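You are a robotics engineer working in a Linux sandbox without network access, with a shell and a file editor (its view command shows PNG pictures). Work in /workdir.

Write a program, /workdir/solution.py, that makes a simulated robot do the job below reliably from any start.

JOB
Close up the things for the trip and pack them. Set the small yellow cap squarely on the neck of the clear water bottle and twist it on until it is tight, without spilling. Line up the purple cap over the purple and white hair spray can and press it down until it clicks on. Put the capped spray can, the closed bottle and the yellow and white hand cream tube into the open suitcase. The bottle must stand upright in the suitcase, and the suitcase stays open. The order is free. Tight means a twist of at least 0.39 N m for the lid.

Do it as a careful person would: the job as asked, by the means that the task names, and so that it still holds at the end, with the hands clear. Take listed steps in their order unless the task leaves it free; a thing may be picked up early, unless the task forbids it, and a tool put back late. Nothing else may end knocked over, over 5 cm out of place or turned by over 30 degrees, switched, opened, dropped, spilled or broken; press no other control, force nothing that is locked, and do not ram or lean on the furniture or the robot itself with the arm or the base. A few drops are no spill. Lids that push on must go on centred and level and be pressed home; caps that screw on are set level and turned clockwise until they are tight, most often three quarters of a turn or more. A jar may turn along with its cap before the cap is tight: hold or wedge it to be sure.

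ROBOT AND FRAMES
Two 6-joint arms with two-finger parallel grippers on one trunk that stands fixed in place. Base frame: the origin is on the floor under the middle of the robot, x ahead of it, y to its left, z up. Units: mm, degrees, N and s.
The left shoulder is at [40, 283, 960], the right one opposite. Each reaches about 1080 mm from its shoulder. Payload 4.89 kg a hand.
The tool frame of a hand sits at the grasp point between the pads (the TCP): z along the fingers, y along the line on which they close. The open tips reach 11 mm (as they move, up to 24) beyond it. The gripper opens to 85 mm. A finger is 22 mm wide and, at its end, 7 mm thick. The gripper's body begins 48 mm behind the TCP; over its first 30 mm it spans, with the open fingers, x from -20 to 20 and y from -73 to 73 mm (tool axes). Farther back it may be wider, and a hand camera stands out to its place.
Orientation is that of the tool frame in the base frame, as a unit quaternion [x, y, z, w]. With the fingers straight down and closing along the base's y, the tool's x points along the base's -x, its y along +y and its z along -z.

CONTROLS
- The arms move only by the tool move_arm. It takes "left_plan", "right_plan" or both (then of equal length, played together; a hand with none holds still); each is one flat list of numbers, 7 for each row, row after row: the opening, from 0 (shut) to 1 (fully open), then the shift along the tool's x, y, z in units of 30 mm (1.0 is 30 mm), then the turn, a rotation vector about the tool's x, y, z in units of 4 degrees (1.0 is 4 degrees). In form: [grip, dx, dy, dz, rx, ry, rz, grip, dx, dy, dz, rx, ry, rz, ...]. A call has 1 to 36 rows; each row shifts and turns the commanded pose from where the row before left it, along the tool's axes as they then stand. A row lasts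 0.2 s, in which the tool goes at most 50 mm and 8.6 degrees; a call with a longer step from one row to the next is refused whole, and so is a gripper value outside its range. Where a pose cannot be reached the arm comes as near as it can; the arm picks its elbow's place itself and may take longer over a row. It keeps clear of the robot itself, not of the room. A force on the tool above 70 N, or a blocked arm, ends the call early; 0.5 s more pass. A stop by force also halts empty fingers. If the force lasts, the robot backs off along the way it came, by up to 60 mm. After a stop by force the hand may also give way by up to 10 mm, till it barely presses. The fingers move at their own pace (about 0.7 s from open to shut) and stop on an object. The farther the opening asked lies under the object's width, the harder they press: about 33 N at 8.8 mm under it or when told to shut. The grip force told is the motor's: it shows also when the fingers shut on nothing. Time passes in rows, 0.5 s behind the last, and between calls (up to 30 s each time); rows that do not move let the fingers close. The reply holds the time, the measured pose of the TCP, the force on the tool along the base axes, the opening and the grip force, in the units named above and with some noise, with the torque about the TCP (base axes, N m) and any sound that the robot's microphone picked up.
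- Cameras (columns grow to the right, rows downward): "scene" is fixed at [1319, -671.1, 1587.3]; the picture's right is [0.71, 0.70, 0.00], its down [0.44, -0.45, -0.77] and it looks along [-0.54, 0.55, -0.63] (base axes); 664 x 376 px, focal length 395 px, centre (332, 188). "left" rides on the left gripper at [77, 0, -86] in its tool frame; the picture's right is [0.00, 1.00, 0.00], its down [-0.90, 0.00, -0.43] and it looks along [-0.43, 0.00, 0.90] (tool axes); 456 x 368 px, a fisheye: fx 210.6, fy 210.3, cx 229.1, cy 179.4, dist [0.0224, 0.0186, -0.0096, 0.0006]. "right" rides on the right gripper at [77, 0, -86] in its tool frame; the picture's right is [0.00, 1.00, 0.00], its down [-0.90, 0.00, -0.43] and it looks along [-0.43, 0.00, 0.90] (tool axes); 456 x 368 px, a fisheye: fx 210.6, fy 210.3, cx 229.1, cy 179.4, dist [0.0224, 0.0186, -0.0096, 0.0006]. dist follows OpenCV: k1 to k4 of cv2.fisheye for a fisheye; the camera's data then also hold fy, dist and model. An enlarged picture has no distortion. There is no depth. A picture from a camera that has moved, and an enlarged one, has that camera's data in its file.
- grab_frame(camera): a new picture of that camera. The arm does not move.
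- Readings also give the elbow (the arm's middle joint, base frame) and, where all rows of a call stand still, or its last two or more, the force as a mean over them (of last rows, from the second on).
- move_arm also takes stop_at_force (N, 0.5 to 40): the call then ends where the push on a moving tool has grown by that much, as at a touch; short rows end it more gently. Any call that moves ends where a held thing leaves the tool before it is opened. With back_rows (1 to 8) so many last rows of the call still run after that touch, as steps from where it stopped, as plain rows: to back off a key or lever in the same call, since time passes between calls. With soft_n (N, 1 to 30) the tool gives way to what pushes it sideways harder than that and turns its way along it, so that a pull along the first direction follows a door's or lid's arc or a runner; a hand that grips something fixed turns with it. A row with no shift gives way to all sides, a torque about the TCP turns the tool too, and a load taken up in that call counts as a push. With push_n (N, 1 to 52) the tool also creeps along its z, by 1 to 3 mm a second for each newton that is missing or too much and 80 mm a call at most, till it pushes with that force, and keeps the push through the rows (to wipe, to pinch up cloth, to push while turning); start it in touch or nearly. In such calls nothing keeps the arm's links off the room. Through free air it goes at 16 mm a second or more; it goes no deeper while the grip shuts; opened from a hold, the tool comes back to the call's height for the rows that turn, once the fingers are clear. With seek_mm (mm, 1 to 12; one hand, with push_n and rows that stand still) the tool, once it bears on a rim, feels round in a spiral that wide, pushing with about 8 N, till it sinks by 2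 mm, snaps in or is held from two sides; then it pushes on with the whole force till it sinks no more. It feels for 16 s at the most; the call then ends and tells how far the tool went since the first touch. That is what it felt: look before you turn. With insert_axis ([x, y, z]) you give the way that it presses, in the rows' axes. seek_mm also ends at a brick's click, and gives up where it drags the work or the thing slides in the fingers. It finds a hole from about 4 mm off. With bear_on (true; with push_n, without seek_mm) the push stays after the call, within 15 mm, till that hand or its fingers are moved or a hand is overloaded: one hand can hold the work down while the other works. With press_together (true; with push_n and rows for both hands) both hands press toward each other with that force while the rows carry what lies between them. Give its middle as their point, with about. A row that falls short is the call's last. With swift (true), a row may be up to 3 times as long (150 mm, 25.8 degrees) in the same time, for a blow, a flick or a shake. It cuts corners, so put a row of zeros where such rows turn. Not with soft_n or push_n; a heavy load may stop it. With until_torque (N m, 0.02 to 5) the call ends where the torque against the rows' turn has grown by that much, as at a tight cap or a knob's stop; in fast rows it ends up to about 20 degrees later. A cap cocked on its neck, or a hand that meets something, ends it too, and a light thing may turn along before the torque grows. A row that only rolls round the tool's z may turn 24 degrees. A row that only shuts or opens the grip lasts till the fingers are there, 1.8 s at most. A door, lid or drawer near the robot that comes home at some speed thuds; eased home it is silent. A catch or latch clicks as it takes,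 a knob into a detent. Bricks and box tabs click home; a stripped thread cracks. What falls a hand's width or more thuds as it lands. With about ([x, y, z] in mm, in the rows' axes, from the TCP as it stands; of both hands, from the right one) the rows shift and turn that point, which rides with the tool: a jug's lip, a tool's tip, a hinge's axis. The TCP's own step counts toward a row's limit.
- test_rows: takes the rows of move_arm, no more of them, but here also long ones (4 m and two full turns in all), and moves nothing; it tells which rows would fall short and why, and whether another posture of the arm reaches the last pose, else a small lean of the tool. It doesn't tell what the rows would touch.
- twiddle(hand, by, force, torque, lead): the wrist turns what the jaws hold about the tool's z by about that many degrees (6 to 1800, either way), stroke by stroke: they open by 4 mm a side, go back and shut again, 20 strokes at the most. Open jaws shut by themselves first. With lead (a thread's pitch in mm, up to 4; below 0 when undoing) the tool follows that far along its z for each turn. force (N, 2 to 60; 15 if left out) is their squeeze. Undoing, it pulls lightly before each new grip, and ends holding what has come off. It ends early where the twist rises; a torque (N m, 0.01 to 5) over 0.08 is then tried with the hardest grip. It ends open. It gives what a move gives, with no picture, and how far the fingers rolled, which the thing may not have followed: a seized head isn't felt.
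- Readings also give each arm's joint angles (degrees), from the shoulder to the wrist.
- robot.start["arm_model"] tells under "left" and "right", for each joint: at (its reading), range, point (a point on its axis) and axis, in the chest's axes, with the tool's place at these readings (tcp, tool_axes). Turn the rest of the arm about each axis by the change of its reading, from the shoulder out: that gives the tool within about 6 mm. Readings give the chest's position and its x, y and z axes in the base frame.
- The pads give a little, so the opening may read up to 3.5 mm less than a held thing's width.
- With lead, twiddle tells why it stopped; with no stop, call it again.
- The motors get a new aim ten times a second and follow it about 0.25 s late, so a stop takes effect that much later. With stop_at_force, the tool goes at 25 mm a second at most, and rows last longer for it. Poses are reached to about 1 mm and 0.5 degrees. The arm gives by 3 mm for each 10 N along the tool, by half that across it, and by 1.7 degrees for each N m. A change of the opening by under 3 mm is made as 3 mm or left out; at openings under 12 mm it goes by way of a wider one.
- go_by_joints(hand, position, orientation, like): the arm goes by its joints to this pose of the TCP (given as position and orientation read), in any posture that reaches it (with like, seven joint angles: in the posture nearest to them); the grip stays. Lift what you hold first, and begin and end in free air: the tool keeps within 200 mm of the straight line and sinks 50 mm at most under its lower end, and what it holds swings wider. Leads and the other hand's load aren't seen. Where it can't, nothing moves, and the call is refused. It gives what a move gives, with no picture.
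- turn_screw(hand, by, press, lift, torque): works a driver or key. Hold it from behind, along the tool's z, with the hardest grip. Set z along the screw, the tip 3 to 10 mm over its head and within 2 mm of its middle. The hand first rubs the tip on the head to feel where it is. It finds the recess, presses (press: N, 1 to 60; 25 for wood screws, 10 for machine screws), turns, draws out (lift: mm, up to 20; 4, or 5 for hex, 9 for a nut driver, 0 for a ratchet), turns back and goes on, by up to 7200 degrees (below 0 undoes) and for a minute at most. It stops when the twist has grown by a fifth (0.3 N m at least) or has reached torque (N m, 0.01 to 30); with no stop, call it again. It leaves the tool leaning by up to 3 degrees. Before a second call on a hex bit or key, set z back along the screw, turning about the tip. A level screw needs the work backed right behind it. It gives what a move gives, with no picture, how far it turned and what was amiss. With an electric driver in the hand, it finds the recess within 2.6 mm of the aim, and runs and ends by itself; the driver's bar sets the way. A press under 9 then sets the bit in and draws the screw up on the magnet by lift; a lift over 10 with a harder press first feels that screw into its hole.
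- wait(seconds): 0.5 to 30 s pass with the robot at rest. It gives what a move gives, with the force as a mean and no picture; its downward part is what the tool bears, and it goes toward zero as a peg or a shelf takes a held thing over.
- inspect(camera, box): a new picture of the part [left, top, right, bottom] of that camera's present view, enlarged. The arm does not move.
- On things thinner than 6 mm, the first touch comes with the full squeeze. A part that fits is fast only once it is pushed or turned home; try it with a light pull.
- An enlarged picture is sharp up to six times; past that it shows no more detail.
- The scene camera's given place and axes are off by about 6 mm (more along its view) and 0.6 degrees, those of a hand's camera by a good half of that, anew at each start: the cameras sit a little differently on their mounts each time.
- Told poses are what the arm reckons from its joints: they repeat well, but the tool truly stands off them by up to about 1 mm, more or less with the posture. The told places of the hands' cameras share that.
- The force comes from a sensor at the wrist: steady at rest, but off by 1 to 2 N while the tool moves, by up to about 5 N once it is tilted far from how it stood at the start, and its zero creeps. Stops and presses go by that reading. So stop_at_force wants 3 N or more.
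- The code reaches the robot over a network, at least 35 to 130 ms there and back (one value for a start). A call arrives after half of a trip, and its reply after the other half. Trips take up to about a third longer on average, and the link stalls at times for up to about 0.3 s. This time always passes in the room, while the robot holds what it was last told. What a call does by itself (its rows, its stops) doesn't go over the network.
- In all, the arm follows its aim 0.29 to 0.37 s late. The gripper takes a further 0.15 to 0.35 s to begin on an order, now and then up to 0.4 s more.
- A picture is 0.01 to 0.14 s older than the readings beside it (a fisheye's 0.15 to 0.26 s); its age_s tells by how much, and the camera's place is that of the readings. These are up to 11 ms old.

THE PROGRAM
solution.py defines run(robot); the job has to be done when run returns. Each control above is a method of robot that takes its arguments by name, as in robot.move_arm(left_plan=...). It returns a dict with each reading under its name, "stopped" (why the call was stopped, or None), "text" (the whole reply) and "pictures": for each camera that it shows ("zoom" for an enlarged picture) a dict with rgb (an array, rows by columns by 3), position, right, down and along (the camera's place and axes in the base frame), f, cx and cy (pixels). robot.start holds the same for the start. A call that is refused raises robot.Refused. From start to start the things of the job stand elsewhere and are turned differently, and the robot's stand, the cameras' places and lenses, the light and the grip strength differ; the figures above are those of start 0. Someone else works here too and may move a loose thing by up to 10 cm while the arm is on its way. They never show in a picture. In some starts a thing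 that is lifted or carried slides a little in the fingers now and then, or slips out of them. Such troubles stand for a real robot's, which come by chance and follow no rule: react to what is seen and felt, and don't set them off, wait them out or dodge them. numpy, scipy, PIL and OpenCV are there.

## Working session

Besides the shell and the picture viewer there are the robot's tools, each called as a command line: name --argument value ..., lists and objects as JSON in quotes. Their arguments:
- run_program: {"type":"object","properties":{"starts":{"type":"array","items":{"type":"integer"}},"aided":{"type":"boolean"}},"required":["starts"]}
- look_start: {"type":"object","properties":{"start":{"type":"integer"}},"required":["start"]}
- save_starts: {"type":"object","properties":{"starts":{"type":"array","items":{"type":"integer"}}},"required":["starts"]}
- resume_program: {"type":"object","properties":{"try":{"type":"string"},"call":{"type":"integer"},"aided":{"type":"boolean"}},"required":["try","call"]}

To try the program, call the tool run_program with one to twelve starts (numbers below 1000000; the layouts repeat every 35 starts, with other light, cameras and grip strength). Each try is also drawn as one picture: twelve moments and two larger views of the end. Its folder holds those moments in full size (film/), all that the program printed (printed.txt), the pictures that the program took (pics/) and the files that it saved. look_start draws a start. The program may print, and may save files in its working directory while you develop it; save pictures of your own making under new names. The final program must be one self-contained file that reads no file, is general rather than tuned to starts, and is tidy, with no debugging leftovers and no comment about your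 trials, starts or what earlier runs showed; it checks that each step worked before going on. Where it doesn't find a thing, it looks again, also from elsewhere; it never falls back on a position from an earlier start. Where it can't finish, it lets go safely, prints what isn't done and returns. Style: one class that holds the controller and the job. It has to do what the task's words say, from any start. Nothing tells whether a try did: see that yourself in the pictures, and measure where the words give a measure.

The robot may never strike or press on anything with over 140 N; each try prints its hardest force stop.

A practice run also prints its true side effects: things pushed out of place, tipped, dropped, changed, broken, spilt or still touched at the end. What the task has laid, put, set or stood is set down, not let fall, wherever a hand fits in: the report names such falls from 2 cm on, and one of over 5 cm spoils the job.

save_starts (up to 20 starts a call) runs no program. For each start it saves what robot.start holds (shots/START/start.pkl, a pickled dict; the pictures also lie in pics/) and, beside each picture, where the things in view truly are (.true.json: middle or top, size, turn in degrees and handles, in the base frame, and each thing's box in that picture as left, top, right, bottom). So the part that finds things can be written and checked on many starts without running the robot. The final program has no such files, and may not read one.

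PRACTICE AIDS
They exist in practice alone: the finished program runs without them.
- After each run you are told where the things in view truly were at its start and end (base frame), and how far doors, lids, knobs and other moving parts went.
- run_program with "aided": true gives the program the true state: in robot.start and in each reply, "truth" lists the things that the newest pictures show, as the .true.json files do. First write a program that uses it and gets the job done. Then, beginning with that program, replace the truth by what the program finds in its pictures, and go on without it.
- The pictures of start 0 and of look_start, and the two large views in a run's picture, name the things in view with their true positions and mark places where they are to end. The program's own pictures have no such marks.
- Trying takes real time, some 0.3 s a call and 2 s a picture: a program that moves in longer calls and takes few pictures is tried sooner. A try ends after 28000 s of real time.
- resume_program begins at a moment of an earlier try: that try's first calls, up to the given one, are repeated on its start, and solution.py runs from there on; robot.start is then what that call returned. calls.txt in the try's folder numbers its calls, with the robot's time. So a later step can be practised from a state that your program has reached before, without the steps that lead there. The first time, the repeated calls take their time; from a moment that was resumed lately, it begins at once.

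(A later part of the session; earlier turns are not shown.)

run_program --starts '[0,1,2,3,5,6]' --aided true

```text
start 0: the program ran to its end; ended at 175 s after 108 calls; force stops 0; side effects: water bottle tipped; water bottle was dropped, not set down; picture: runs/011_start0/film.png
truly, at the start (base frame, mm): water bottle middle [717.0, -141.0, 886.0], turned 151.0 degrees; hair spray can middle [696.0, 76.0, 857.0], turned -143.0 degrees; weekend case top [1100.0, -250.0, 786.0], turned 0.0 degrees; hand cream tube middle [755.0, 448.0, 850.0], turned -97.0 degrees; hair spray button middle [696.0, 76.0, 931.0], slid to -0.0 (shut 0.0, open 3.0); lid middle [740.0, -280.0, 786.0], turned 0.0 degrees
truly, at the end (base frame, mm): water bottle middle [522.0, -55.0, 32.0], turned 91.0 degrees; hair spray can middle [696.0, 78.0, 857.0], turned -143.0 degrees; weekend case top [1100.0, -250.0, 786.0], turned 0.0 degrees; hand cream tube middle [755.0, 448.0, 850.0], turned -97.0 degrees; left hasp middle [894.0, -90.0, 873.0], turned to 100.0 degrees (shut 0.0, open 100.0); lid middle [696.0, 77.0, 925.0], turned 62.0 degrees; right hasp middle [894.0, -410.0, 873.0], turned to 100.0 degrees (shut 0.0, open 100.0); right table drawer middle [880.0, -350.0, 664.0], slid to -0.0 (shut 0.0, open 340.0); weekend case middle [1076.0, -250.0, 842.0], turned 0.0 degrees; wash bag middle [800.0, -530.0, 822.0]
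truly, parts that move: hair spray button slides from 0 (shut) to 3 (open) mm: -0 at the start, -0 to -0 on the way, -0 at the end; left hasp turns from 0 (shut) to 100 (open) degrees: 100 at the start, 100 to 100 on the way, 100 at the end; right hasp turns from 0 (shut) to 100 (open) degrees: 100 at the start, 100 to 100 on the way, 100 at the end; right table drawer slides from 0 (shut) to 340 (open) mm: -0 at the start, -0 to -0 on the way, -0 at the end
[699.2, -121.3, 1005.0] F=[0.8, -2.1, 1.7] Tz=-0.31 w=27.5 g=32.9 q7=-66.3 ['stopped in row 2 (right hand): the torque grew by the amount asked; the commanded pose is now the measured one']
    #93 143.1 r n=28 {'push_n': 10, 'until_torque': 0.25} p=[697.6, -120.6, 1002.3] F=[-0.4, 0.1, 0.8] Tz=-0.01 w=0.0 g=26.6 q7=-38.8 ['stopped in row 5 (right hand): the held thing left the tool; the commanded pose is now the measured one']
      TRUTH bottle [705.0, -109.0, 889.0] yaw 155.0 tilt 8
      TRUTH lid [711.0, -96.0, 991.0] yaw -83.0 tilt 8
    #94 149.7 r n=24 {'push_n': 10, 'until_torque': 0.25} p=[695.7, -121.7, 974.0] F=[-8.0, -3.3, 6.7] Tz=0.04 w=0.0 g=26.7 q7=153.3 
      TRUTH bottle [708.0, -106.0, 889.0] yaw 155.0 tilt 10
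      TRUTH lid [717.0, -90.0, 991.0] yaw -82.0 tilt 10
    #95 152.5 r n=1  p=[694.5, -122.8, 973.6] F=[0.5, 0.5, 0.5] Tz=-0.01 w=45.5 g=0.1 q7=154.1 
      TRUTH lid [714.0, -94.0, 991.0] yaw -83.0 tilt 9
    #96 160.3 r n=36  p=[699.7, -119.6, 973.8] F=[-0.2, 1.9, 4.5] Tz=-0.06 w=48.1 g=0.6 q7=-90.5 
      TRUTH bottle [702.0, -114.0, 887.0] yaw 152.0 tilt 30
      TRUTH lid [667.0, -152.0, 977.0] yaw -79.0 tilt 30
    #97 162.4 r n=7  p=[698.9, -119.5, 973.8] F=[0.8, 2.1, 4.5] Tz=-0.03 w=46.4 g=0.4 q7=-128.7 
      TRUTH bottle [701.0, -115.0, 887.0] yaw 153.0 tilt 35
      TRUTH lid [661.0, -160.0, 972.0] yaw -76.0 tilt 35
    #98 164.1 r n=1  p=[699.0, -120.2, 972.5] F=[0.3, 0.7, 0.6] Tz=-0.02 w=0.0 g=24.8 q7=-128.6 
could not screw the lid on the bottle: lost the lid on the bottle
    #99 165.7 r n=1  p=[699.4, -119.8, 972.9] F=[1.1, 1.8, 0.9] Tz=0.0 w=62.5 g=0.1 q7=-128.5 
      TRUTH bottle [700.0, -115.0, 888.0] yaw 152.0 tilt 38
      TRUTH lid [657.0, -163.0, 969.0] yaw -75.0 tilt 38
    #100 167.6 r n=6  p=[696.4, -123.8, 1053.7] F=[0.0, 0.6, -0.1] Tz=-0.02 w=61.9 g=0.0 q7=-128.1 
    #101 172.2 r n=19  p=[490.4, -398.7, 1200.5] F=[2.0, -0.1, 0.3] Tz=0.03 w=61.9 g=0.0 q7=-46.3 
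    #102 174.1 l n=1  p=[699.7, -115.7, 875.5] F=[0.4, 2.2, -0.9] Tz=0.28 w=84.8 g=0.1 q7=-150.9 ['heard: thud']
      TRUTH bottle [527.0, -63.0, 77.0] yaw 120.0 tilt 118
trouble in clearing the left hand: row 1 steps farther than a row can; nothing moved
trouble in clearing the left hand: row 1 steps farther than a row can; nothing moved
      TRUTH bottle [522.0, -55.0, 32.0] yaw 91.0 tilt 90
TILTED {'name': 'water bottle', 'centre': [522.0, -55.0, 32.0], 'size': [64.0, 64.0, 213.0], 'yaw': 91.0, 'tilt': 90, 'foot_top_z': [-13.0, 77.0]}
END

start 1: the program ran to its end; ended at 215 s after 100 calls; force stops 0; side effects: none; picture: runs/011_start1/film.png
truly, at the start (base frame, mm): water bottle middle [671.0, -195.0, 886.0], turned 88.0 degrees; hair spray can middle [692.0, 244.0, 857.0], turned 71.0 degrees; weekend case top [1050.0, -250.0, 786.0], turned 0.0 degrees; hand cream tube middle [757.0, 340.0, 850.0], turned -140.0 degrees; hair spray button middle [692.0, 244.0, 931.0], slid to -0.0 (shut 0.0, open 3.0); lid middle [690.0, -280.0, 786.0], turned 0.0 degrees; lid middle [710.0, -20.0, 801.0], turned 0.0 degrees
truly, at the end (base frame, mm): water bottle middle [671.0, -195.0, 886.0], turned 88.0 degrees; hair spray can middle [689.0, 244.0, 857.0], turned 71.0 degrees; weekend case top [1050.0, -250.0, 786.0], turned 0.0 degrees; hand cream tube middle [969.0, -96.0, 856.0], turned -32.0 degrees; lid middle [690.0, 244.0, 925.0], turned 87.0 degrees
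truly, parts that move: hair spray button slides from 0 (shut) to 3 (open) mm: -0 at the start, -0 to -0 on the way, -0 at the end; middle table drawer slides from 0 (shut) to 340 (open) mm: 0 at the start, 0 to 0 on the way, 0 at the end; left hasp turns from 0 (shut) to 100 (open) degrees: 100 at the start, 100 to 100 on the way, 100 at the end; iron heat dial turns from 0 (shut) to 270 (open) degrees: 0 at the start, 0 to 0 on the way, 0 at the end; right hasp turns from 0 (shut) to 100 (open) degrees: 100 at the start, 100 to 100 on the way, 100 at the end; case lid turns from 0 (shut) to 102 (open) degrees: 102 at the start, 102 to 102 on the way, 102 at the end; right table drawer slides from 0 (shut) to 340 (open) mm: -0 at the start, -0 to -0 on the way, -0 at the end
 not press the cap on the can: row 1 steps farther than a row can; nothing moved
    #60 151.5 l n=30  p=[490.6, 399.5, 1201.3] F=[0.8, -1.0, -0.9] Tz=-0.01 w=78.5 g=0.1 q7=-46.4 
next: press the cap on the can
    #64 152.8 l n=1  p=[490.7, 399.2, 1201.2] F=[0.7, -1.1, -0.7] Tz=0.01 w=78.5 g=0.0 q7=-46.4 
could not press the cap on the can: no free way for the left arm
next: press the cap on the can
    #68 162.5 l n=1  p=[490.7, 399.2, 1201.3] F=[0.8, -1.0, -0.9] Tz=-0.02 w=78.5 g=0.1 q7=-46.4 
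could not press the cap on the can: no free way for the left arm
next: press the cap on the can
    #72 171.2 l n=1  p=[490.7, 399.2, 1201.3] F=[0.6, -1.1, -0.8] Tz=0.0 w=78.5 g=0.0 q7=-46.4 
    #73 178.4 l n=28  p=[710.8, -19.2, 902.2] F=[0.0, -0.3, 0.4] Tz=0.0 w=78.5 g=0.0 q7=-167.8 
    #75 181.4 l n=11  p=[710.0, -20.2, 903.1] F=[-0.5, 0.1, 1.0] Tz=0.0 w=78.5 g=0.1 q7=12.6 
    #77 182.7 l n=2  p=[709.6, -19.7, 867.9] F=[0.2, 0.0, 0.9] Tz=0.0 w=78.5 g=0.0 q7=11.9 
    #79 184.3 l n=4  p=[710.5, -20.3, 823.4] F=[-0.4, -0.1, 0.8] Tz=0.01 w=78.5 g=0.0 q7=12.5 
    #80 186.7 l n=1  p=[710.6, -20.4, 823.9] F=[0.3, -0.7, 2.5] Tz=0.01 w=44.5 g=33.6 q7=12.5 
    #81 188.8 l n=7  p=[709.8, -20.3, 867.2] F=[-0.1, 0.3, -0.2] Tz=0.0 w=44.5 g=33.0 q7=12.5 
      TRUTH cap [709.0, -21.0, 845.0] yaw 0.0 tilt 0
    #83 194.2 l n=22  p=[693.2, 245.1, 1029.9] F=[0.5, 0.0, 0.3] Tz=0.0 w=44.5 g=33.7 q7=-100.3 
      TRUTH cap [692.0, 244.0, 1007.0] yaw -92.0 tilt 0
    #86 197.7 l n=13  p=[692.4, 244.1, 1030.6] F=[-0.2, -0.3, 0.3] Tz=0.0 w=44.5 g=33.0 q7=79.9 
    #88 199.8 l n=6  p=[691.4, 243.6, 986.9] F=[0.0, -0.2, 0.4] Tz=0.03 w=44.5 g=33.3 q7=80.0 
      TRUTH cap [691.0, 243.0, 964.0] yaw 88.0 tilt 0
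    #90 203.7 l n=16 {'stop_at_force': 5} p=[690.8, 244.2, 947.6] F=[-0.7, -0.2, 1.8] Tz=0.01 w=47.1 g=34.1 q7=79.9 ['touch']
      TRUTH cap [690.0, 244.0, 925.0] yaw 88.0 tilt 0
cap rests at 123.70000000000005
    #91 205.6 l n=6 {'stop_at_force': 16} p=[690.7, 244.3, 947.3] F=[-3.5, 0.1, 16.3] Tz=0.01 w=47.1 g=33.1 q7=79.9 
    #92 208.0 l n=1  p=[690.9, 244.3, 947.6] F=[-0.1, -0.2, 0.6] Tz=0.01 w=78.1 g=0.1 q7=79.9 
    #93 209.9 l n=6  p=[691.7, 243.6, 1019.6] F=[0.1, 0.0, 0.0] Tz=0.0 w=78.5 g=0.0 q7=80.0 
could not press the cap on the can: the left arm fell short
    #94 214.3 l n=18  p=[490.6, 399.6, 1200.8] F=[0.6, -1.1, -0.4] Tz=0.01 w=78.5 g=0.1 q7=-46.1 
not done: press the cap on the can
not done: press the cap on the can
not done: screw the lid on the bottle
END

start 2: the program crashed; ended at 4 s after 5 calls; force stops 0; side effects: none; picture: runs/011_start2/film.png
truly, at the start (base frame, mm): water bottle middle [772.0, -223.0, 886.0], turned -51.0 degrees; hair spray can middle [637.0, -26.0, 857.0], turned -60.0 degrees; weekend case top [1050.0, -200.0, 786.0], turned 0.0 degrees; hand cream tube middle [665.0, 378.0, 850.0], turned -69.0 degrees; hair spray button middle [637.0, -26.0, 931.0], slid to -0.0 (shut 0.0, open 3.0)
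truly, at the end (base frame, mm): water bottle middle [772.0, -223.0, 886.0], turned -51.0 degrees; hair spray can middle [637.0, -26.0, 857.0], turned -60.0 degrees; weekend case top [1050.0, -200.0, 786.0], turned 0.0 degrees; hand cream tube middle [665.0, 378.0, 850.0], turned -69.0 degrees
truly, parts that move: hair spray button slides from 0 (shut) to 3 (open) mm: -0 at the start, -0 to -0 on the way, -0 at the end
    #1 2.1 l n=7  p=[489.9, 400.5, 1200.1] F=[0.0, -1.1, -0.3] Tz=0.06 w=85.1 g=0.0 q7=-47.1 
    #2 4.1 r n=7  p=[489.9, -400.2, 1200.3] F=[1.0, 0.5, 0.9] Tz=0.0 w=85.1 g=0.0 q7=-46.8 
Traceback (most recent call last):
  File "solution.py", line 976, in run
    try: Aided(Spy(robot)).run()
         ~~~~~~~~~~~~~~~~~~~~~^^
  File "solution.py", line 892, in run
    self.survey()
    ~~~~~~~~~~~^^
  File "solution.py", line 960, in survey
    o=s.things['cap'].foot[:2]-(-340,230) if 'cap' in T else s.things['lid'].foot[:2]+(360,30)
                                                             ~~~~~~~~^^^^^^^
KeyError: 'lid'

start 3: the program crashed; ended at 5 s after 5 calls; force stops 0; side effects: none; picture: runs/011_start3/film.png
truly, at the start (base frame, mm): water bottle middle [701.0, -104.0, 886.0], turned -124.0 degrees; hair spray can middle [908.0, 111.0, 857.0], turned 51.0 degrees; weekend case top [1100.0, -250.0, 786.0], turned 0.0 degrees; hand cream tube middle [744.0, 479.0, 850.0], turned -165.0 degrees
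truly, at the end (base frame, mm): water bottle middle [701.0, -104.0, 886.0], turned -124.0 degrees; hair spray can middle [908.0, 111.0, 857.0], turned 51.0 degrees; hand cream tube middle [744.0, 479.0, 850.0], turned -165.0 degrees
    #1 2.1 l n=7  p=[489.9, 400.2, 1200.0] F=[1.1, 0.9, 0.6] Tz=-0.07 w=85.0 g=0.0 q7=-47.2 
    #2 4.2 r n=7  p=[489.6, -400.3, 1200.3] F=[-0.3, 1.7, -0.4] Tz=-0.17 w=85.0 g=0.0 q7=-46.6 
Traceback (most recent call last):
  File "solution.py", line 976, in run
    try: Aided(Spy(robot)).run()
         ~~~~~~~~~~~~~~~~~~~~~^^
  File "solution.py", line 892, in run
    self.survey()
    ~~~~~~~~~~~^^
  File "solution.py", line 960, in survey
    o=s.things['cap'].foot[:2]-(-340,230) if 'cap' in T else s.things['lid'].foot[:2]+(360,30)
                                                             ~~~~~~~~^^^^^^^
KeyError: 'lid'

start 5: the program ran to its end; ended at 537 s after 281 calls; force stops 0; side effects: water bottle tipped; water bottle was dropped, not set down; picture: runs/011_start5/film.png
truly, at the start (base frame, mm): water bottle middle [732.0, -49.0, 886.0], turned 107.0 degrees; hair spray can middle [712.0, 114.0, 857.0], turned -82.0 degrees; weekend case top [1100.0, -200.0, 786.0], turned 0.0 degrees; hand cream tube middle [681.0, 323.0, 850.0], turned -156.0 degrees; hair spray button middle [712.0, 114.0, 931.0], slid to -0.0 (shut 0.0, open 3.0); lid middle [740.0, -230.0, 786.0], turned 0.0 degrees
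truly, at the end (base frame, mm): water bottle middle [289.0, -109.0, 32.0], turned 152.0 degrees; hair spray can middle [712.0, 113.0, 857.0], turned -82.0 degrees; weekend case top [1100.0, -200.0, 786.0], turned 0.0 degrees; hand cream tube middle [1022.0, -161.0, 856.0], turned 180.0 degrees; left hasp middle [894.0, -40.0, 873.0], turned to 100.0 degrees (shut 0.0, open 100.0); lid middle [712.0, 113.0, 925.0], turned 174.0 degrees; right hasp middle [894.0, -360.0, 873.0], turned to 100.0 degrees (shut 0.0, open 100.0); right table drawer middle [880.0, -300.0, 664.0], slid to -0.0 (shut 0.0, open 340.0); wash bag middle [800.0, -480.0, 822.0]; weekend case middle [1076.0, -200.0, 842.0], turned 0.0 degrees
truly, parts that move: hair spray button slides from 0 (shut) to 3 (open) mm: -0 at the start, -0 to -0 on the way, -0 at the end; left hasp turns from 0 (shut) to 100 (open) degrees: 100 at the start, 100 to 100 on the way, 100 at the end; middle table drawer slides from 0 (shut) to 340 (open) mm: 0 at the start, 0 to 0 on the way, 0 at the end; right hasp turns from 0 (shut) to 100 (open) degrees: 100 at the start, 100 to 100 on the way, 100 at the end; right table drawer slides from 0 (shut) to 340 (open) mm: -0 at the start, -0 to -0 on the way, -0 at the end; case lid turns from 0 (shut) to 102 (open) degrees: 102 at the start, 102 to 102 on the way, 102 at the end; iron heat dial turns from 0 (shut) to 270 (open) degrees: 0 at the start, 0 to 0 on the way, 0 at the end
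d [695.0, -87.0, 991.0] yaw -81.0 tilt 6
    #264 505.2 r n=28 {'push_n': 10, 'until_torque': 0.25} p=[692.9, -107.3, 1006.3] F=[-1.2, -0.9, 1.1] Tz=0.01 w=0.0 g=17.8 q7=-60.0 ['stopped in row 4 (right hand): the held thing left the tool; the commanded pose is now the measured one']
      TRUTH lid [700.0, -81.0, 991.0] yaw -82.0 tilt 8
    #265 506.3 r n=27 {'push_n': 10, 'until_torque': 0.25} p=[693.2, -107.5, 1004.1] F=[-1.4, -0.6, 1.0] Tz=0.02 w=0.0 g=15.9 q7=-54.8 ['stopped in row 3 (right hand): the held thing left the tool; the commanded pose is now the measured one']
    #266 512.3 r n=26 {'push_n': 10, 'until_torque': 0.25} p=[693.4, -109.8, 974.8] F=[-3.7, -2.9, 4.8] Tz=0.04 w=0.0 g=16.3 q7=153.0 
      TRUTH bottle [699.0, -91.0, 889.0] yaw 94.0 tilt 10
      TRUTH lid [707.0, -74.0, 991.0] yaw -82.0 tilt 10
    #267 514.3 r n=1  p=[692.8, -110.5, 975.0] F=[-2.3, -2.5, 2.6] Tz=0.04 w=47.3 g=0.0 q7=153.3 
    #268 522.3 r n=36  p=[694.7, -107.8, 974.8] F=[-0.1, 1.7, 3.5] Tz=-0.05 w=47.3 g=0.0 q7=-90.5 
      TRUTH bottle [690.0, -102.0, 888.0] yaw 89.0 tilt 32
      TRUTH lid [651.0, -140.0, 976.0] yaw -87.0 tilt 32
    #269 524.5 r n=7  p=[694.4, -108.2, 974.0] F=[-0.1, 1.8, 1.6] Tz=-0.03 w=46.7 g=0.0 q7=-128.8 
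      TRUTH lid [649.0, -143.0, 973.0] yaw -86.0 tilt 34
    #270 526.2 r n=1  p=[694.6, -108.0, 973.8] F=[-0.8, 0.2, 0.3] Tz=0.0 w=0.0 g=22.3 q7=-129.0 
could not screw the lid on the bottle: lost the lid on the bottle
    #271 527.8 r n=1  p=[694.3, -107.8, 974.2] F=[-0.3, 1.1, 1.4] Tz=-0.01 w=61.5 g=0.1 q7=-129.0 
      TRUTH bottle [690.0, -103.0, 887.0] yaw 93.0 tilt 38
      TRUTH lid [644.0, -148.0, 968.0] yaw -83.0 tilt 38
    #272 529.8 r n=6  p=[694.3, -110.8, 1054.2] F=[-0.9, 0.2, -0.2] Tz=0.0 w=62.1 g=0.0 q7=-128.5 
    #273 534.5 r n=19  p=[490.0, -399.6, 1201.0] F=[-1.6, 0.0, 1.0] Tz=-0.1 w=62.1 g=0.0 q7=-46.6 
    #274 536.4 l n=1  p=[697.3, -94.6, 875.6] F=[0.2, 0.9, 4.7] Tz=0.03 w=85.3 g=0.0 q7=-152.6 ['heard: thud, thud, thud']
      TRUTH bottle [428.0, -141.0, 46.0] yaw -28.0 tilt 106
trouble in clearing the left hand: row 1 steps farther than a row can; nothing moved
trouble in clearing the left hand: row 1 steps farther than a row can; nothing moved
      TRUTH bottle [294.0, -112.0, 32.0] yaw 152.0 tilt 90
      TRUTH bottle [290.0, -109.0, 32.0] yaw 152.0 tilt 90
TILTED {'name': 'water bottle', 'centre': [289.0, -109.0, 32.0], 'size': [64.0, 64.0, 213.0], 'yaw': 152.0, 'tilt': 90, 'foot_top_z': [-12.0, 76.0]}
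END

start 6: the program ran to its end; ended at 361 s after 198 calls; force stops 0; side effects: water bottle tipped; water bottle was dropped, not set down; picture: runs/011_start6/film.png
truly, at the start (base frame, mm): water bottle middle [777.0, -208.0, 886.0], turned -79.0 degrees; hair spray can middle [686.0, 102.0, 857.0], turned -114.0 degrees; weekend case top [1050.0, -250.0, 786.0], turned 0.0 degrees; hand cream tube middle [630.0, 421.0, 850.0], turned -170.0 degrees; hair spray button middle [686.0, 102.0, 931.0], slid to -0.0 (shut 0.0, open 3.0); lid middle [690.0, -280.0, 786.0], turned 0.0 degrees
truly, at the end (base frame, mm): water bottle middle [348.0, -179.0, 32.0], turned -43.0 degrees; hair spray can middle [686.0, 102.0, 857.0], turned -114.0 degrees; hand cream tube middle [1082.0, -209.0, 856.0], turned -162.0 degrees; left hasp middle [844.0, -90.0, 873.0], turned to 100.0 degrees (shut 0.0, open 100.0); lid middle [686.0, 102.0, 924.0], turned 76.0 degrees; right hasp middle [844.0, -410.0, 873.0], turned to 100.0 degrees (shut 0.0, open 100.0); right table drawer middle [830.0, -350.0, 664.0], slid to -0.0 (shut 0.0, open 340.0); weekend case middle [1026.0, -250.0, 842.0], turned 0.0 degrees; wash bag middle [750.0, -530.0, 822.0]
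truly, parts that move: hair spray button slides from 0 (shut) to 3 (open) mm: -0 at the start, -0 to -0 on the way, -0 at the end; middle table drawer slides from 0 (shut) to 340 (open) mm: 0 at the start, 0 to 0 on the way, 0 at the end; left hasp turns from 0 (shut) to 100 (open) degrees: 100 at the start, 100 to 100 on the way, 100 at the end; case lid turns from 0 (shut) to 102 (open) degrees: 102 at the start, 102 to 102 on the way, 102 at the end; iron heat dial turns from 0 (shut) to 270 (open) degrees: 0 at the start, 0 to 0 on the way, 0 at the end; right hasp turns from 0 (shut) to 100 (open) degrees: 100 at the start, 100 to 100 on the way, 100 at the end; right table drawer slides from 0 (shut) to 340 (open) mm: -0 at the start, -0 to -0 on the way, -0 at the end
 left the tool; the commanded pose is now the measured one']
      TRUTH lid [684.0, -97.0, 991.0] yaw -97.0 tilt 8
    #182 324.6 r n=26 {'push_n': 10, 'until_torque': 0.25} p=[670.9, -123.1, 971.6] F=[-7.7, -2.4, 7.3] Tz=0.04 w=0.0 g=34.8 q7=156.2 
      TRUTH bottle [683.0, -106.0, 889.0] yaw -115.0 tilt 10
      TRUTH lid [692.0, -89.0, 991.0] yaw -97.0 tilt 10
    #183 327.0 r n=1  p=[669.7, -123.9, 971.5] F=[0.2, -0.1, 0.4] Tz=-0.01 w=46.5 g=0.2 q7=156.4 
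      TRUTH lid [688.0, -92.0, 991.0] yaw -97.0 tilt 10
    #184 334.9 r n=36  p=[673.2, -119.1, 970.6] F=[-3.1, 6.4, 3.0] Tz=-0.29 w=48.8 g=1.2 q7=-86.5 
      TRUTH bottle [675.0, -117.0, 887.0] yaw -113.0 tilt 25
      TRUTH lid [646.0, -150.0, 980.0] yaw -93.0 tilt 25
    #185 336.9 r n=7  p=[670.1, -116.7, 970.6] F=[-11.8, 12.7, 6.0] Tz=-0.58 w=48.1 g=0.6 q7=-123.9 
      TRUTH bottle [678.0, -119.0, 885.0] yaw -112.0 tilt 29
      TRUTH lid [652.0, -163.0, 975.0] yaw -92.0 tilt 29
could not screw the lid on the bottle: the right arm fell short
    #186 339.1 r n=7  p=[674.0, -121.6, 993.7] F=[0.1, 0.5, -0.3] Tz=-0.01 w=46.5 g=0.0 q7=-125.1 
      TRUTH bottle [674.0, -116.0, 886.0] yaw -111.0 tilt 31
      TRUTH lid [636.0, -154.0, 974.0] yaw -91.0 tilt 31
    #187 347.5 r n=36  p=[688.6, -279.8, 829.4] F=[-0.6, -0.6, -0.3] Tz=0.01 w=46.5 g=0.2 q7=12.4 
    #188 351.3 r n=25 {'stop_at_force': 4.0} p=[689.5, -279.7, 801.0] F=[-1.2, 0.2, 0.7] Tz=0.02 w=46.5 g=0.0 q7=12.4 ['touch']
    #189 352.6 r n=1  p=[688.2, -280.3, 801.1] F=[-1.1, 0.0, 0.5] Tz=0.01 w=62.3 g=0.1 q7=12.3 
    #190 354.5 r n=6  p=[689.9, -279.6, 880.4] F=[-0.7, -0.3, -0.4] Tz=-0.02 w=62.3 g=0.1 q7=12.4 
    #191 358.0 r n=14  p=[489.6, -398.7, 1199.6] F=[-1.4, -0.4, -0.7] Tz=-0.04 w=62.3 g=0.1 q7=-46.7 
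    #192 359.9 l n=1  p=[680.6, -108.6, 874.6] F=[-1.5, -2.0, -0.5] Tz=-0.03 w=84.9 g=0.0 q7=-152.7 ['heard: thud']
      TRUTH bottle [554.0, -116.0, 757.0] yaw -147.0 tilt 138
      TRUTH lid [520.0, -177.0, 681.0] yaw -168.0 tilt 138
trouble in clearing the left hand: row 1 steps farther than a row can; nothing moved
trouble in clearing the left hand: row 1 steps farther than a row can; nothing moved
      TRUTH bottle [407.0, -147.0, 38.0] yaw 22.0 tilt 102
      TRUTH bottle [370.0, -169.0, 32.0] yaw -48.0 tilt 90
      TRUTH bottle [353.0, -178.0, 32.0] yaw -43.0 tilt 90
TILTED {'name': 'water bottle', 'centre': [353.0, -178.0, 32.0], 'size': [64.0, 64.0, 213.0], 'yaw': -43.0, 'tilt': 90, 'foot_top_z': [-12.0, 76.0]}
END
```

```bash
cd /workdir; cut -c1-250 runs/011_start0/printed.txt | head -150
```

```text
    #1 2.1 l n=7  p=[490.0, 399.8, 1200.5] F=[1.1, -1.7, 0.6] Tz=0.13 w=85.1 g=0.0 q7=-46.5 
    #2 4.1 r n=7  p=[489.8, -399.3, 1199.9] F=[1.1, 0.2, 0.0] Tz=0.0 w=85.1 g=0.0 q7=-46.6 
next: press the cap on the can
    #6 5.9 l n=1  p=[489.8, 399.6, 1199.7] F=[0.8, -0.9, -0.3] Tz=0.1 w=78.5 g=0.1 q7=-46.5 
    #7 13.3 l n=33  p=[759.2, -19.9, 902.9] F=[0.4, -0.8, -0.5] Tz=0.0 w=78.5 g=0.1 q7=-157.3 
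    #9 16.2 l n=11  p=[759.9, -20.4, 902.8] F=[0.3, -0.5, -1.5] Tz=0.0 w=78.5 g=0.0 q7=23.0 
    #11 17.4 l n=2  p=[760.0, -20.2, 868.1] F=[1.6, 0.5, -0.1] Tz=-0.01 w=78.5 g=0.0 q7=22.9 
    #13 18.9 l n=4  p=[759.5, -19.7, 822.7] F=[1.0, 0.1, -0.1] Tz=0.01 w=78.5 g=0.1 q7=22.7 
    #14 21.1 l n=1  p=[759.5, -19.7, 823.2] F=[0.0, 0.1, 3.1] Tz=0.0 w=45.5 g=31.0 q7=22.7 
    #15 23.2 l n=7  p=[759.8, -20.1, 867.5] F=[1.1, -0.3, -1.2] Tz=0.0 w=45.5 g=31.0 q7=22.9 
      TRUTH cap [760.0, -20.0, 845.0] yaw 0.0 tilt 1
    #17 30.4 l n=31  p=[696.5, 76.3, 1030.6] F=[0.7, 0.2, -1.3] Tz=0.02 w=45.5 g=31.6 q7=-100.3 
      TRUTH cap [696.0, 75.0, 1009.0] yaw -118.0 tilt 0
    #20 33.9 l n=13  p=[696.5, 75.8, 1030.5] F=[0.8, -0.1, -1.0] Tz=0.0 w=45.5 g=30.9 q7=80.3 
    #22 35.8 l n=6  p=[696.1, 76.2, 986.9] F=[1.0, -0.5, -0.9] Tz=0.0 w=45.5 g=31.3 q7=79.8 
      TRUTH cap [696.0, 77.0, 965.0] yaw 62.0 tilt 1
    #24 39.5 l n=16 {'stop_at_force': 5} p=[696.5, 76.3, 946.9] F=[0.4, 0.0, 0.7] Tz=0.01 w=48.1 g=32.8 q7=79.8 ['touch']
      TRUTH cap [696.0, 77.0, 925.0] yaw 62.0 tilt 0
cap rests at 123.69999999999993
    #25 41.4 l n=6 {'stop_at_force': 16} p=[696.6, 76.2, 946.4] F=[-0.7, 1.7, 13.4] Tz=0.03 w=48.1 g=33.0 q7=79.8 
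    #26 43.2 l n=1  p=[696.5, 76.5, 945.9] F=[0.6, -0.1, -0.2] Tz=0.02 w=77.9 g=0.0 q7=79.8 
    #27 45.1 l n=6  p=[695.7, 75.5, 1019.9] F=[0.6, 0.3, -0.7] Tz=-0.02 w=77.9 g=0.0 q7=79.9 
could not press the cap on the can: the left arm fell short
    #28 49.1 l n=16  p=[489.2, 399.6, 1199.3] F=[1.2, -1.2, -0.3] Tz=0.12 w=77.9 g=0.1 q7=-46.9 
next: screw the lid on the bottle
    #32 50.9 r n=1  p=[490.0, -399.3, 1199.9] F=[0.9, -0.4, 0.0] Tz=0.04 w=62.5 g=0.0 q7=-46.4 
    #33 57.3 r n=26  p=[740.7, -280.0, 885.7] F=[-0.6, 0.0, 1.1] Tz=0.01 w=62.5 g=0.0 q7=-167.6 
    #35 60.2 r n=11  p=[740.1, -279.6, 884.1] F=[0.3, 0.6, -0.1] Tz=-0.01 w=62.5 g=0.1 q7=12.9 
    #37 61.3 r n=2  p=[739.3, -280.3, 849.2] F=[0.5, 0.6, 0.5] Tz=0.0 w=62.5 g=0.1 q7=12.6 
    #39 62.9 r n=4  p=[739.7, -280.1, 804.8] F=[0.6, -0.6, 0.4] Tz=0.0 w=62.5 g=0.0 q7=12.3 
    #40 64.5 r n=1  p=[739.7, -280.1, 804.7] F=[0.7, -0.2, 0.5] Tz=0.01 w=31.7 g=33.0 q7=12.3 
    #41 66.6 r n=7  p=[739.9, -279.9, 848.8] F=[-0.1, 0.6, -0.2] Tz=-0.02 w=31.7 g=32.8 q7=12.8 
      TRUTH lid [740.0, -280.0, 831.0] yaw -1.0 tilt 0
    #43 71.6 r n=21  p=[489.1, -401.7, 1199.1] F=[1.8, -0.5, -0.8] Tz=0.06 w=31.7 g=33.1 q7=-47.5 
      TRUTH lid [497.0, -398.0, 1183.0] yaw 35.0 tilt 28
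    #44 72.7 l n=1  p=[489.3, 399.6, 1199.3] F=[1.0, -0.5, -0.2] Tz=0.06 w=84.8 g=0.1 q7=-46.7 
    #45 78.5 l n=24  p=[756.2, -70.8, 897.0] F=[0.2, 2.4, 0.5] Tz=0.29 w=84.8 g=0.1 q7=-138.5 
    #47 80.8 l n=8  p=[719.5, -137.3, 874.1] F=[0.4, 2.8, -0.4] Tz=0.27 w=84.8 g=0.0 q7=-129.6 
    #48 82.9 l n=1  p=[719.6, -137.1, 874.0] F=[0.7, 2.5, -0.5] Tz=0.2 w=61.2 g=32.7 q7=-129.7 
    #49 87.2 r n=18  p=[717.3, -140.5, 1067.7] F=[0.0, 0.9, -0.4] Tz=-0.01 w=31.7 g=32.5 q7=19.9 
      TRUTH lid [717.0, -140.0, 1050.0] yaw 4.0 tilt 0
    #52 90.5 r n=13  p=[716.8, -141.1, 1067.6] F=[0.0, 0.7, -0.2] Tz=-0.01 w=31.7 g=33.7 q7=-159.9 
    #54 92.5 r n=6  p=[717.1, -140.7, 1023.5] F=[0.1, 0.4, 0.1] Tz=0.0 w=31.7 g=33.1 q7=-160.0 
      TRUTH lid [717.0, -140.0, 1006.0] yaw -176.0 tilt 0
    #56 95.0 r n=10 {'stop_at_force': 5} p=[717.4, -141.0, 1010.9] F=[0.3, 0.2, 0.1] Tz=0.03 w=31.7 g=33.3 q7=-160.1 ['touch']
      TRUTH lid [717.0, -141.0, 993.0] yaw -176.0 tilt 0
lid rests at 206.19999999999993
    #57 102.3 r n=35 {'push_n': 10, 'until_torque': 0.25} p=[717.1, -140.2, 1008.1] F=[0.9, 1.1, 1.2] Tz=-0.44 w=31.7 g=33.3 q7=94.9 ['stopped in row 34 (right hand): the torque grew by the amount asked; the commanded pose is now the measured one']
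      TRUTH lid [717.0, -141.0, 990.0] yaw -71.0 tilt 0
    #58 103.3 r n=8 {'push_n': 10, 'until_torque': 0.25} p=[716.5, -139.7, 1007.9] F=[1.9, 0.4, 0.6] Tz=-0.57 w=31.7 g=33.2 q7=98.7 ['stopped in row 3 (right hand): the torque grew by the amount asked; the commanded pose is now the measured one']
    #59 104.3 r n=7 {'push_n': 10, 'until_torque': 0.25} p=[716.1, -139.3, 1007.9] F=[2.0, 0.0, 0.0] Tz=-0.57 w=31.7 g=33.3 q7=102.7 ['stopped in row 3 (right hand): the torque grew by the amount asked; the commanded pose is now the measured one']
    #60 105.3 r n=7 {'push_n': 10, 'until_torque': 0.25} p=[715.5, -138.4, 1007.8] F=[1.8, 0.3, 0.4] Tz=-0.61 w=31.7 g=32.5 q7=106.6 ['stopped in row 3 (right hand): the torque grew by the amount asked; the commanded pose is now the measured one']
    #61 106.3 r n=6 {'push_n': 10, 'until_torque': 0.25} p=[715.1, -137.4, 1007.5] F=[2.5, 1.1, 0.4] Tz=-0.59 w=31.1 g=32.8 q7=110.6 ['stopped in row 3 (right hand): the torque grew by the amount asked; the commanded pose is now the measured one']
    #62 107.3 r n=6 {'push_n': 10, 'until_torque': 0.25} p=[714.5, -136.9, 1007.1] F=[1.9, -0.2, 0.6] Tz=-0.68 w=31.1 g=32.3 q7=115.1 ['stopped in row 3 (right hand): the torque grew by the amount asked; the commanded pose is now the measured one']
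    #63 108.3 r n=5 {'push_n': 10, 'until_torque': 0.25} p=[713.9, -136.4, 1007.0] F=[1.2, 0.3, 0.6] Tz=-0.56 w=30.8 g=32.4 q7=119.1 ['stopped in row 3 (right hand): the torque grew by the amount asked; the commanded pose is now the measured one']
    #64 109.3 r n=4 {'push_n': 10, 'until_torque': 0.25} p=[713.0, -135.8, 1007.0] F=[1.4, 0.1, 1.1] Tz=-0.56 w=30.8 g=33.0 q7=122.7 ['stopped in row 3 (right hand): the torque grew by the amount asked; the commanded pose is now the measured one']
    #65 110.3 r n=4 {'push_n': 10, 'until_torque': 0.25} p=[712.2, -135.4, 1007.1] F=[1.9, -1.1, 0.3] Tz=-0.49 w=31.1 g=33.1 q7=126.1 ['stopped in row 3 (right hand): the torque grew by the amount asked; the commanded pose is now the measured one']
    #66 111.2 r n=4 {'push_n': 10, 'until_torque': 0.25} p=[711.5, -134.6, 1006.6] F=[2.6, 0.3, 1.3] Tz=-0.52 w=31.7 g=33.5 q7=129.5 ['stopped in row 3 (right hand): the torque grew by the amount asked; the commanded pose is now the measured one']
    #67 112.5 r n=1  p=[711.6, -134.5, 1006.6] F=[0.2, 0.1, 0.2] Tz=-0.01 w=46.4 g=0.0 q7=128.5 
    #68 117.0 r n=19  p=[711.0, -135.0, 1007.0] F=[-0.2, 1.0, 0.4] Tz=-0.02 w=46.4 g=0.1 q7=-150.9 
    #69 118.4 r n=1  p=[711.8, -134.4, 1006.8] F=[-1.0, 2.5, 1.0] Tz=-0.05 w=31.7 g=32.1 q7=-150.8 
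    #70 119.3 r n=35 {'push_n': 10, 'until_torque': 0.25} p=[711.1, -134.4, 1006.7] F=[1.1, 0.9, 0.4] Tz=-0.56 w=31.7 g=33.0 q7=-148.7 ['stopped in row 2 (right hand): the torque grew by the amount asked; the commanded pose is now the measured one']
    #71 120.3 r n=35 {'push_n': 10, 'until_torque': 0.25} p=[711.7, -133.4, 1006.6] F=[2.6, 1.0, 0.6] Tz=-0.35 w=31.1 g=32.6 q7=-145.1 ['stopped in row 3 (right hand): the torque grew by the amount asked; the commanded pose is now the measured one']
    #72 121.3 r n=35 {'push_n': 10, 'until_torque': 0.25} p=[711.1, -132.2, 1006.3] F=[1.4, 2.3, 0.7] Tz=-0.3 w=31.1 g=32.1 q7=-142.4 ['stopped in row 3 (right hand): the torque grew by the amount asked; the commanded pose is now the measured one']
    #73 122.2 r n=35 {'push_n': 10, 'until_torque': 0.25} p=[711.0, -131.4, 1006.2] F=[1.8, 1.1, 0.6] Tz=-0.52 w=31.1 g=33.1 q7=-139.6 ['stopped in row 2 (right hand): the torque grew by the amount asked; the commanded pose is now the measured one']
    #74 123.2 r n=35 {'push_n': 10, 'until_torque': 0.25} p=[711.1, -131.1, 1006.2] F=[2.5, -0.4, 0.5] Tz=-0.46 w=31.1 g=32.8 q7=-136.1 ['stopped in row 3 (right hand): the torque grew by the amount asked; the commanded pose is now the measured one']
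    #75 124.2 r n=35 {'push_n': 10, 'until_torque': 0.25} p=[710.7, -130.0, 1006.0] F=[1.5, 0.8, 0.6] Tz=-0.57 w=31.7 g=32.4 q7=-132.7 ['stopped in row 3 (right hand): the torque grew by the amount asked; the commanded pose is now the measured one']
    #76 125.2 r n=35 {'push_n': 10, 'until_torque': 0.25} p=[710.3, -129.7, 1006.0] F=[2.8, 0.0, 0.4] Tz=-0.59 w=31.7 g=32.9 q7=-128.8 ['stopped in row 3 (right hand): the torque grew by the amount asked; the commanded pose is now the measured one']
    #77 126.2 r n=35 {'push_n': 10, 'until_torque': 0.25} p=[710.2, -129.3, 1006.0] F=[3.1, 0.2, 0.5] Tz=-0.67 w=31.7 g=32.7 q7=-124.9 ['stopped in row 3 (right hand): the torque grew by the amount asked; the commanded pose is now the measured one']
    #78 127.2 r n=35 {'push_n': 10, 'until_torque': 0.25} p=[710.1, -129.1, 1005.8] F=[3.2, -0.4, 0.3] Tz=-0.73 w=31.1 g=32.7 q7=-120.5 ['stopped in row 3 (right hand): the torque grew by the amount asked; the commanded pose is now the measured one']
    #79 128.2 r n=34 {'push_n': 10, 'until_torque': 0.25} p=[708.9, -128.4, 1005.6] F=[1.7, 0.4, -0.1] Tz=-0.6 w=30.8 g=32.6 q7=-116.2 ['stopped in row 3 (right hand): the torque grew by the amount asked; the commanded pose is now the measured one']
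    #80 129.2 r n=34 {'push_n': 10, 'until_torque': 0.25} p=[708.4, -127.8, 1005.6] F=[1.6, 0.5, 0.4] Tz=-0.48 w=31.1 g=32.4 q7=-112.3 ['stopped in row 3 (right hand): the torque grew by the amount asked; the commanded pose is now the measured one']
    #81 130.2 r n=33 {'push_n': 10, 'until_torque': 0.25} p=[707.7, -127.1, 1005.4] F=[2.0, -0.4, 0.2] Tz=-0.53 w=31.1 g=32.3 q7=-108.6 ['stopped in row 3 (right hand): the torque grew by the amount asked; the commanded pose is now the measured one']
    #82 131.2 r n=33 {'push_n': 10, 'until_torque': 0.25} p=[707.0, -126.8, 1005.5] F=[2.1, -0.3, 0.9] Tz=-0.65 w=31.7 g=32.8 q7=-104.7 ['stopped in row 3 (right hand): the torque grew by the amount asked; the commanded pose is now the measured one']
    #83 132.2 r n=32 {'push_n': 10, 'until_torque': 0.25} p=[706.5, -126.4, 1005.5] F=[2.4, -0.6, 0.5] Tz=-0.72 w=31.7 g=32.8 q7=-100.4 ['stopped in row 3 (right hand): the torque grew by the amount asked; the commanded pose is now the measured one']
    #84 133.2 r n=32 {'push_n': 10, 'until_torque': 0.25} p=[706.0, -125.9, 1005.5] F=[2.3, -0.8, 0.5] Tz=-0.73 w=31.1 g=33.3 q7=-96.2 ['stopped in row 3 (right hand): the torque grew by the amount asked; the commanded pose is now the measured one']
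    #85 134.2 r n=31 {'push_n': 10, 'until_torque': 0.25} p=[704.9, -125.5, 1005.3] F=[2.6, -0.7, 0.4] Tz=-0.73 w=31.1 g=32.8 q7=-92.1 ['stopped in row 3 (right hand): the torque grew by the amount asked; the commanded pose is now the measured one']
    #86 135.2 r n=31 {'push_n': 10, 'until_torque': 0.25} p=[704.1, -125.0, 1005.0] F=[2.0, -0.8, 0.5] Tz=-0.64 w=31.1 g=32.6 q7=-88.0 ['stopped in row 3 (right hand): the torque grew by the amount asked; the commanded pose is now the measured one']
    #87 136.2 r n=30 {'push_n': 10, 'until_torque': 0.25} p=[703.2, -124.1, 1005.0] F=[1.2, -0.3, 1.2] Tz=-0.62 w=31.1 g=32.9 q7=-84.1 ['stopped in row 3 (right hand): the torque grew by the amount asked; the commanded pose is now the measured one']
    #88 137.2 r n=30 {'push_n': 10, 'until_torque': 0.25} p=[702.3, -123.2, 1004.6] F=[2.6, 0.2, -0.1] Tz=-0.62 w=31.1 g=32.8 q7=-80.3 ['stopped in row 3 (right hand): the torque grew by the amount asked; the commanded pose is now the measured one']
    #89 138.1 r n=29 {'push_n': 10, 'until_torque': 0.25} p=[702.2, -122.5, 1004.2] F=[3.1, -1.0, -0.2] Tz=-0.64 w=31.1 g=32.8 q7=-76.2 ['stopped in row 3 (right hand): the torque grew by the amount asked; the commanded pose is now the measured one']
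    #90 139.1 r n=29 {'push_n': 10, 'until_torque': 0.25} p=[701.3, -121.9, 1004.5] F=[2.7, -2.2, 0.6] Tz=-0.56 w=30.4 g=32.6 q7=-72.3 ['stopped in row 3 (right hand): the torque grew by the amount asked; the commanded pose is now the measured one']
    #91 140.1 r n=28 {'push_n': 10, 'until_torque': 0.25} p=[699.8, -122.3, 1004.8] F=[1.7, -2.3, 2.6] Tz=-0.31 w=29.2 g=32.0 q7=-68.9 ['stopped in row 3 (right hand): the torque grew by the amount asked; the commanded pose is now the measured one']
      TRUTH lid [702.0, -106.0, 991.0] yaw -81.0 tilt 4
    #92 141.1 r n=28 {'push_n': 10, 'until_torque': 0.25} p=[699.2, -121.3, 1005.0] F=[0.8, -2.1, 1.7] Tz=-0.31 w=27.5 g=32.9 q7=-66.3 ['stopped in row 2 (right hand): the torque grew by the amount asked; the commanded pose is now the measured one']
    #93 143.1 r n=28 {'push_n': 10, 'until_torque': 0.25} p=[697.6, -120.6, 1002.3] F=[-0.4, 0.1, 0.8] Tz=-0.01 w=0.0 g=26.6 q7=-38.8 ['stopped in row 5 (right hand): the held thing left the tool; the commanded pose is now the measured one']
      TRUTH bottle [705.0, -109.0, 889.0] yaw 155.0 tilt 8
      TRUTH lid [711.0, -96.0, 991.0] yaw -83.0 tilt 8
    #94 149.7 r n=24 {'push_n': 10, 'until_torque': 0.25} p=[695.7, -121.7, 974.0] F=[-8.0, -3.3, 6.7] Tz=0.04 w=0.0 g=26.7 q7=153.3 
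      TRUTH bottle [708.0, -106.0, 889.0] yaw 155.0 tilt 10
      TRUTH lid [717.0, -90.0, 991.0] yaw -82.0 tilt 10
    #95 152.5 r n=1  p=[694.5, -122.8, 973.6] F=[0.5, 0.5, 0.5] Tz=-0.01 w=45.5 g=0.1 q7=154.1 
      TRUTH lid [714.0, -94.0, 991.0] yaw -83.0 tilt 9
    #96 160.3 r n=36  p=[699.7, -119.6, 973.8] F=[-0.2, 1.9, 4.5] Tz=-0.06 w=48.1 g=0.6 q7=-90.5 
      TRUTH bottle [702.0, -114.0, 887.0] yaw 152.0 tilt 30
      TRUTH lid [667.0, -152.0, 977.0] yaw -79.0 tilt 30
    #97 162.4 r n=7  p=[698.9, -119.5, 973.8] F=[0.8, 2.1, 4.5] Tz=-0.03 w=46.4 g=0.4 q7=-128.7 
      TRUTH bottle [701.0, -115.0, 887.0] yaw 153.0 tilt 35
      TRUTH lid [661.0, -160.0, 972.0] yaw -76.0 tilt 35
    #98 164.1 r n=1  p=[699.0, -120.2, 972.5] F=[0.3, 0.7, 0.6] Tz=-0.02 w=0.0 g=24.8 q7=-128.6 
could not screw the lid on the bottle: lost the lid on the bottle
    #99 165.7 r n=1  p=[699.4, -119.8, 972.9] F=[1.1, 1.8, 0.9] Tz=0.0 w=62.5 g=0.1 q7=-128.5 
      TRUTH bottle [700.0, -115.0, 888.0] yaw 152.0 tilt 38
      TRUTH lid [657.0, -163.0, 969.0] yaw -75.0 tilt 38
    #100 167.6 r n=6  p=[696.4, -123.8, 1053.7] F=[0.0, 0.6, -0.1] Tz=-0.02 w=61.9 g=0.0 q7=-128.1 
    #101 172.2 r n=19  p=[490.4, -398.7, 1200.5] F=[2.0, -0.1, 0.3] Tz=0.03 w=61.9 g=0.0 q7=-46.3 
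    #102 174.1 l n=1  p=[699.7, -115.7, 875.5] F=[0.4, 2.2, -0.9] Tz=0.28 w=84.8 g=0.1 q7=-150.9 ['heard: thud']
      TRUTH bottle [527.0, -63.0, 77.0] yaw 120.0 tilt 118
trouble in clearing the left hand: row 1 steps farther than a row can; nothing moved
trouble in clearing the left hand: row 1 steps farther than a row can; nothing moved
      TRUTH bottle [522.0, -55.0, 32.0] yaw 91.0 tilt 90
TILTED {'name': 'water bottle', 'centre': [522.0, -55.0, 32.0], 'size': [64.0, 64.0, 213.0], 'yaw': 91.0, 'tilt': 90, 'foot_top_z': [-13.0, 77.0]}
END
```

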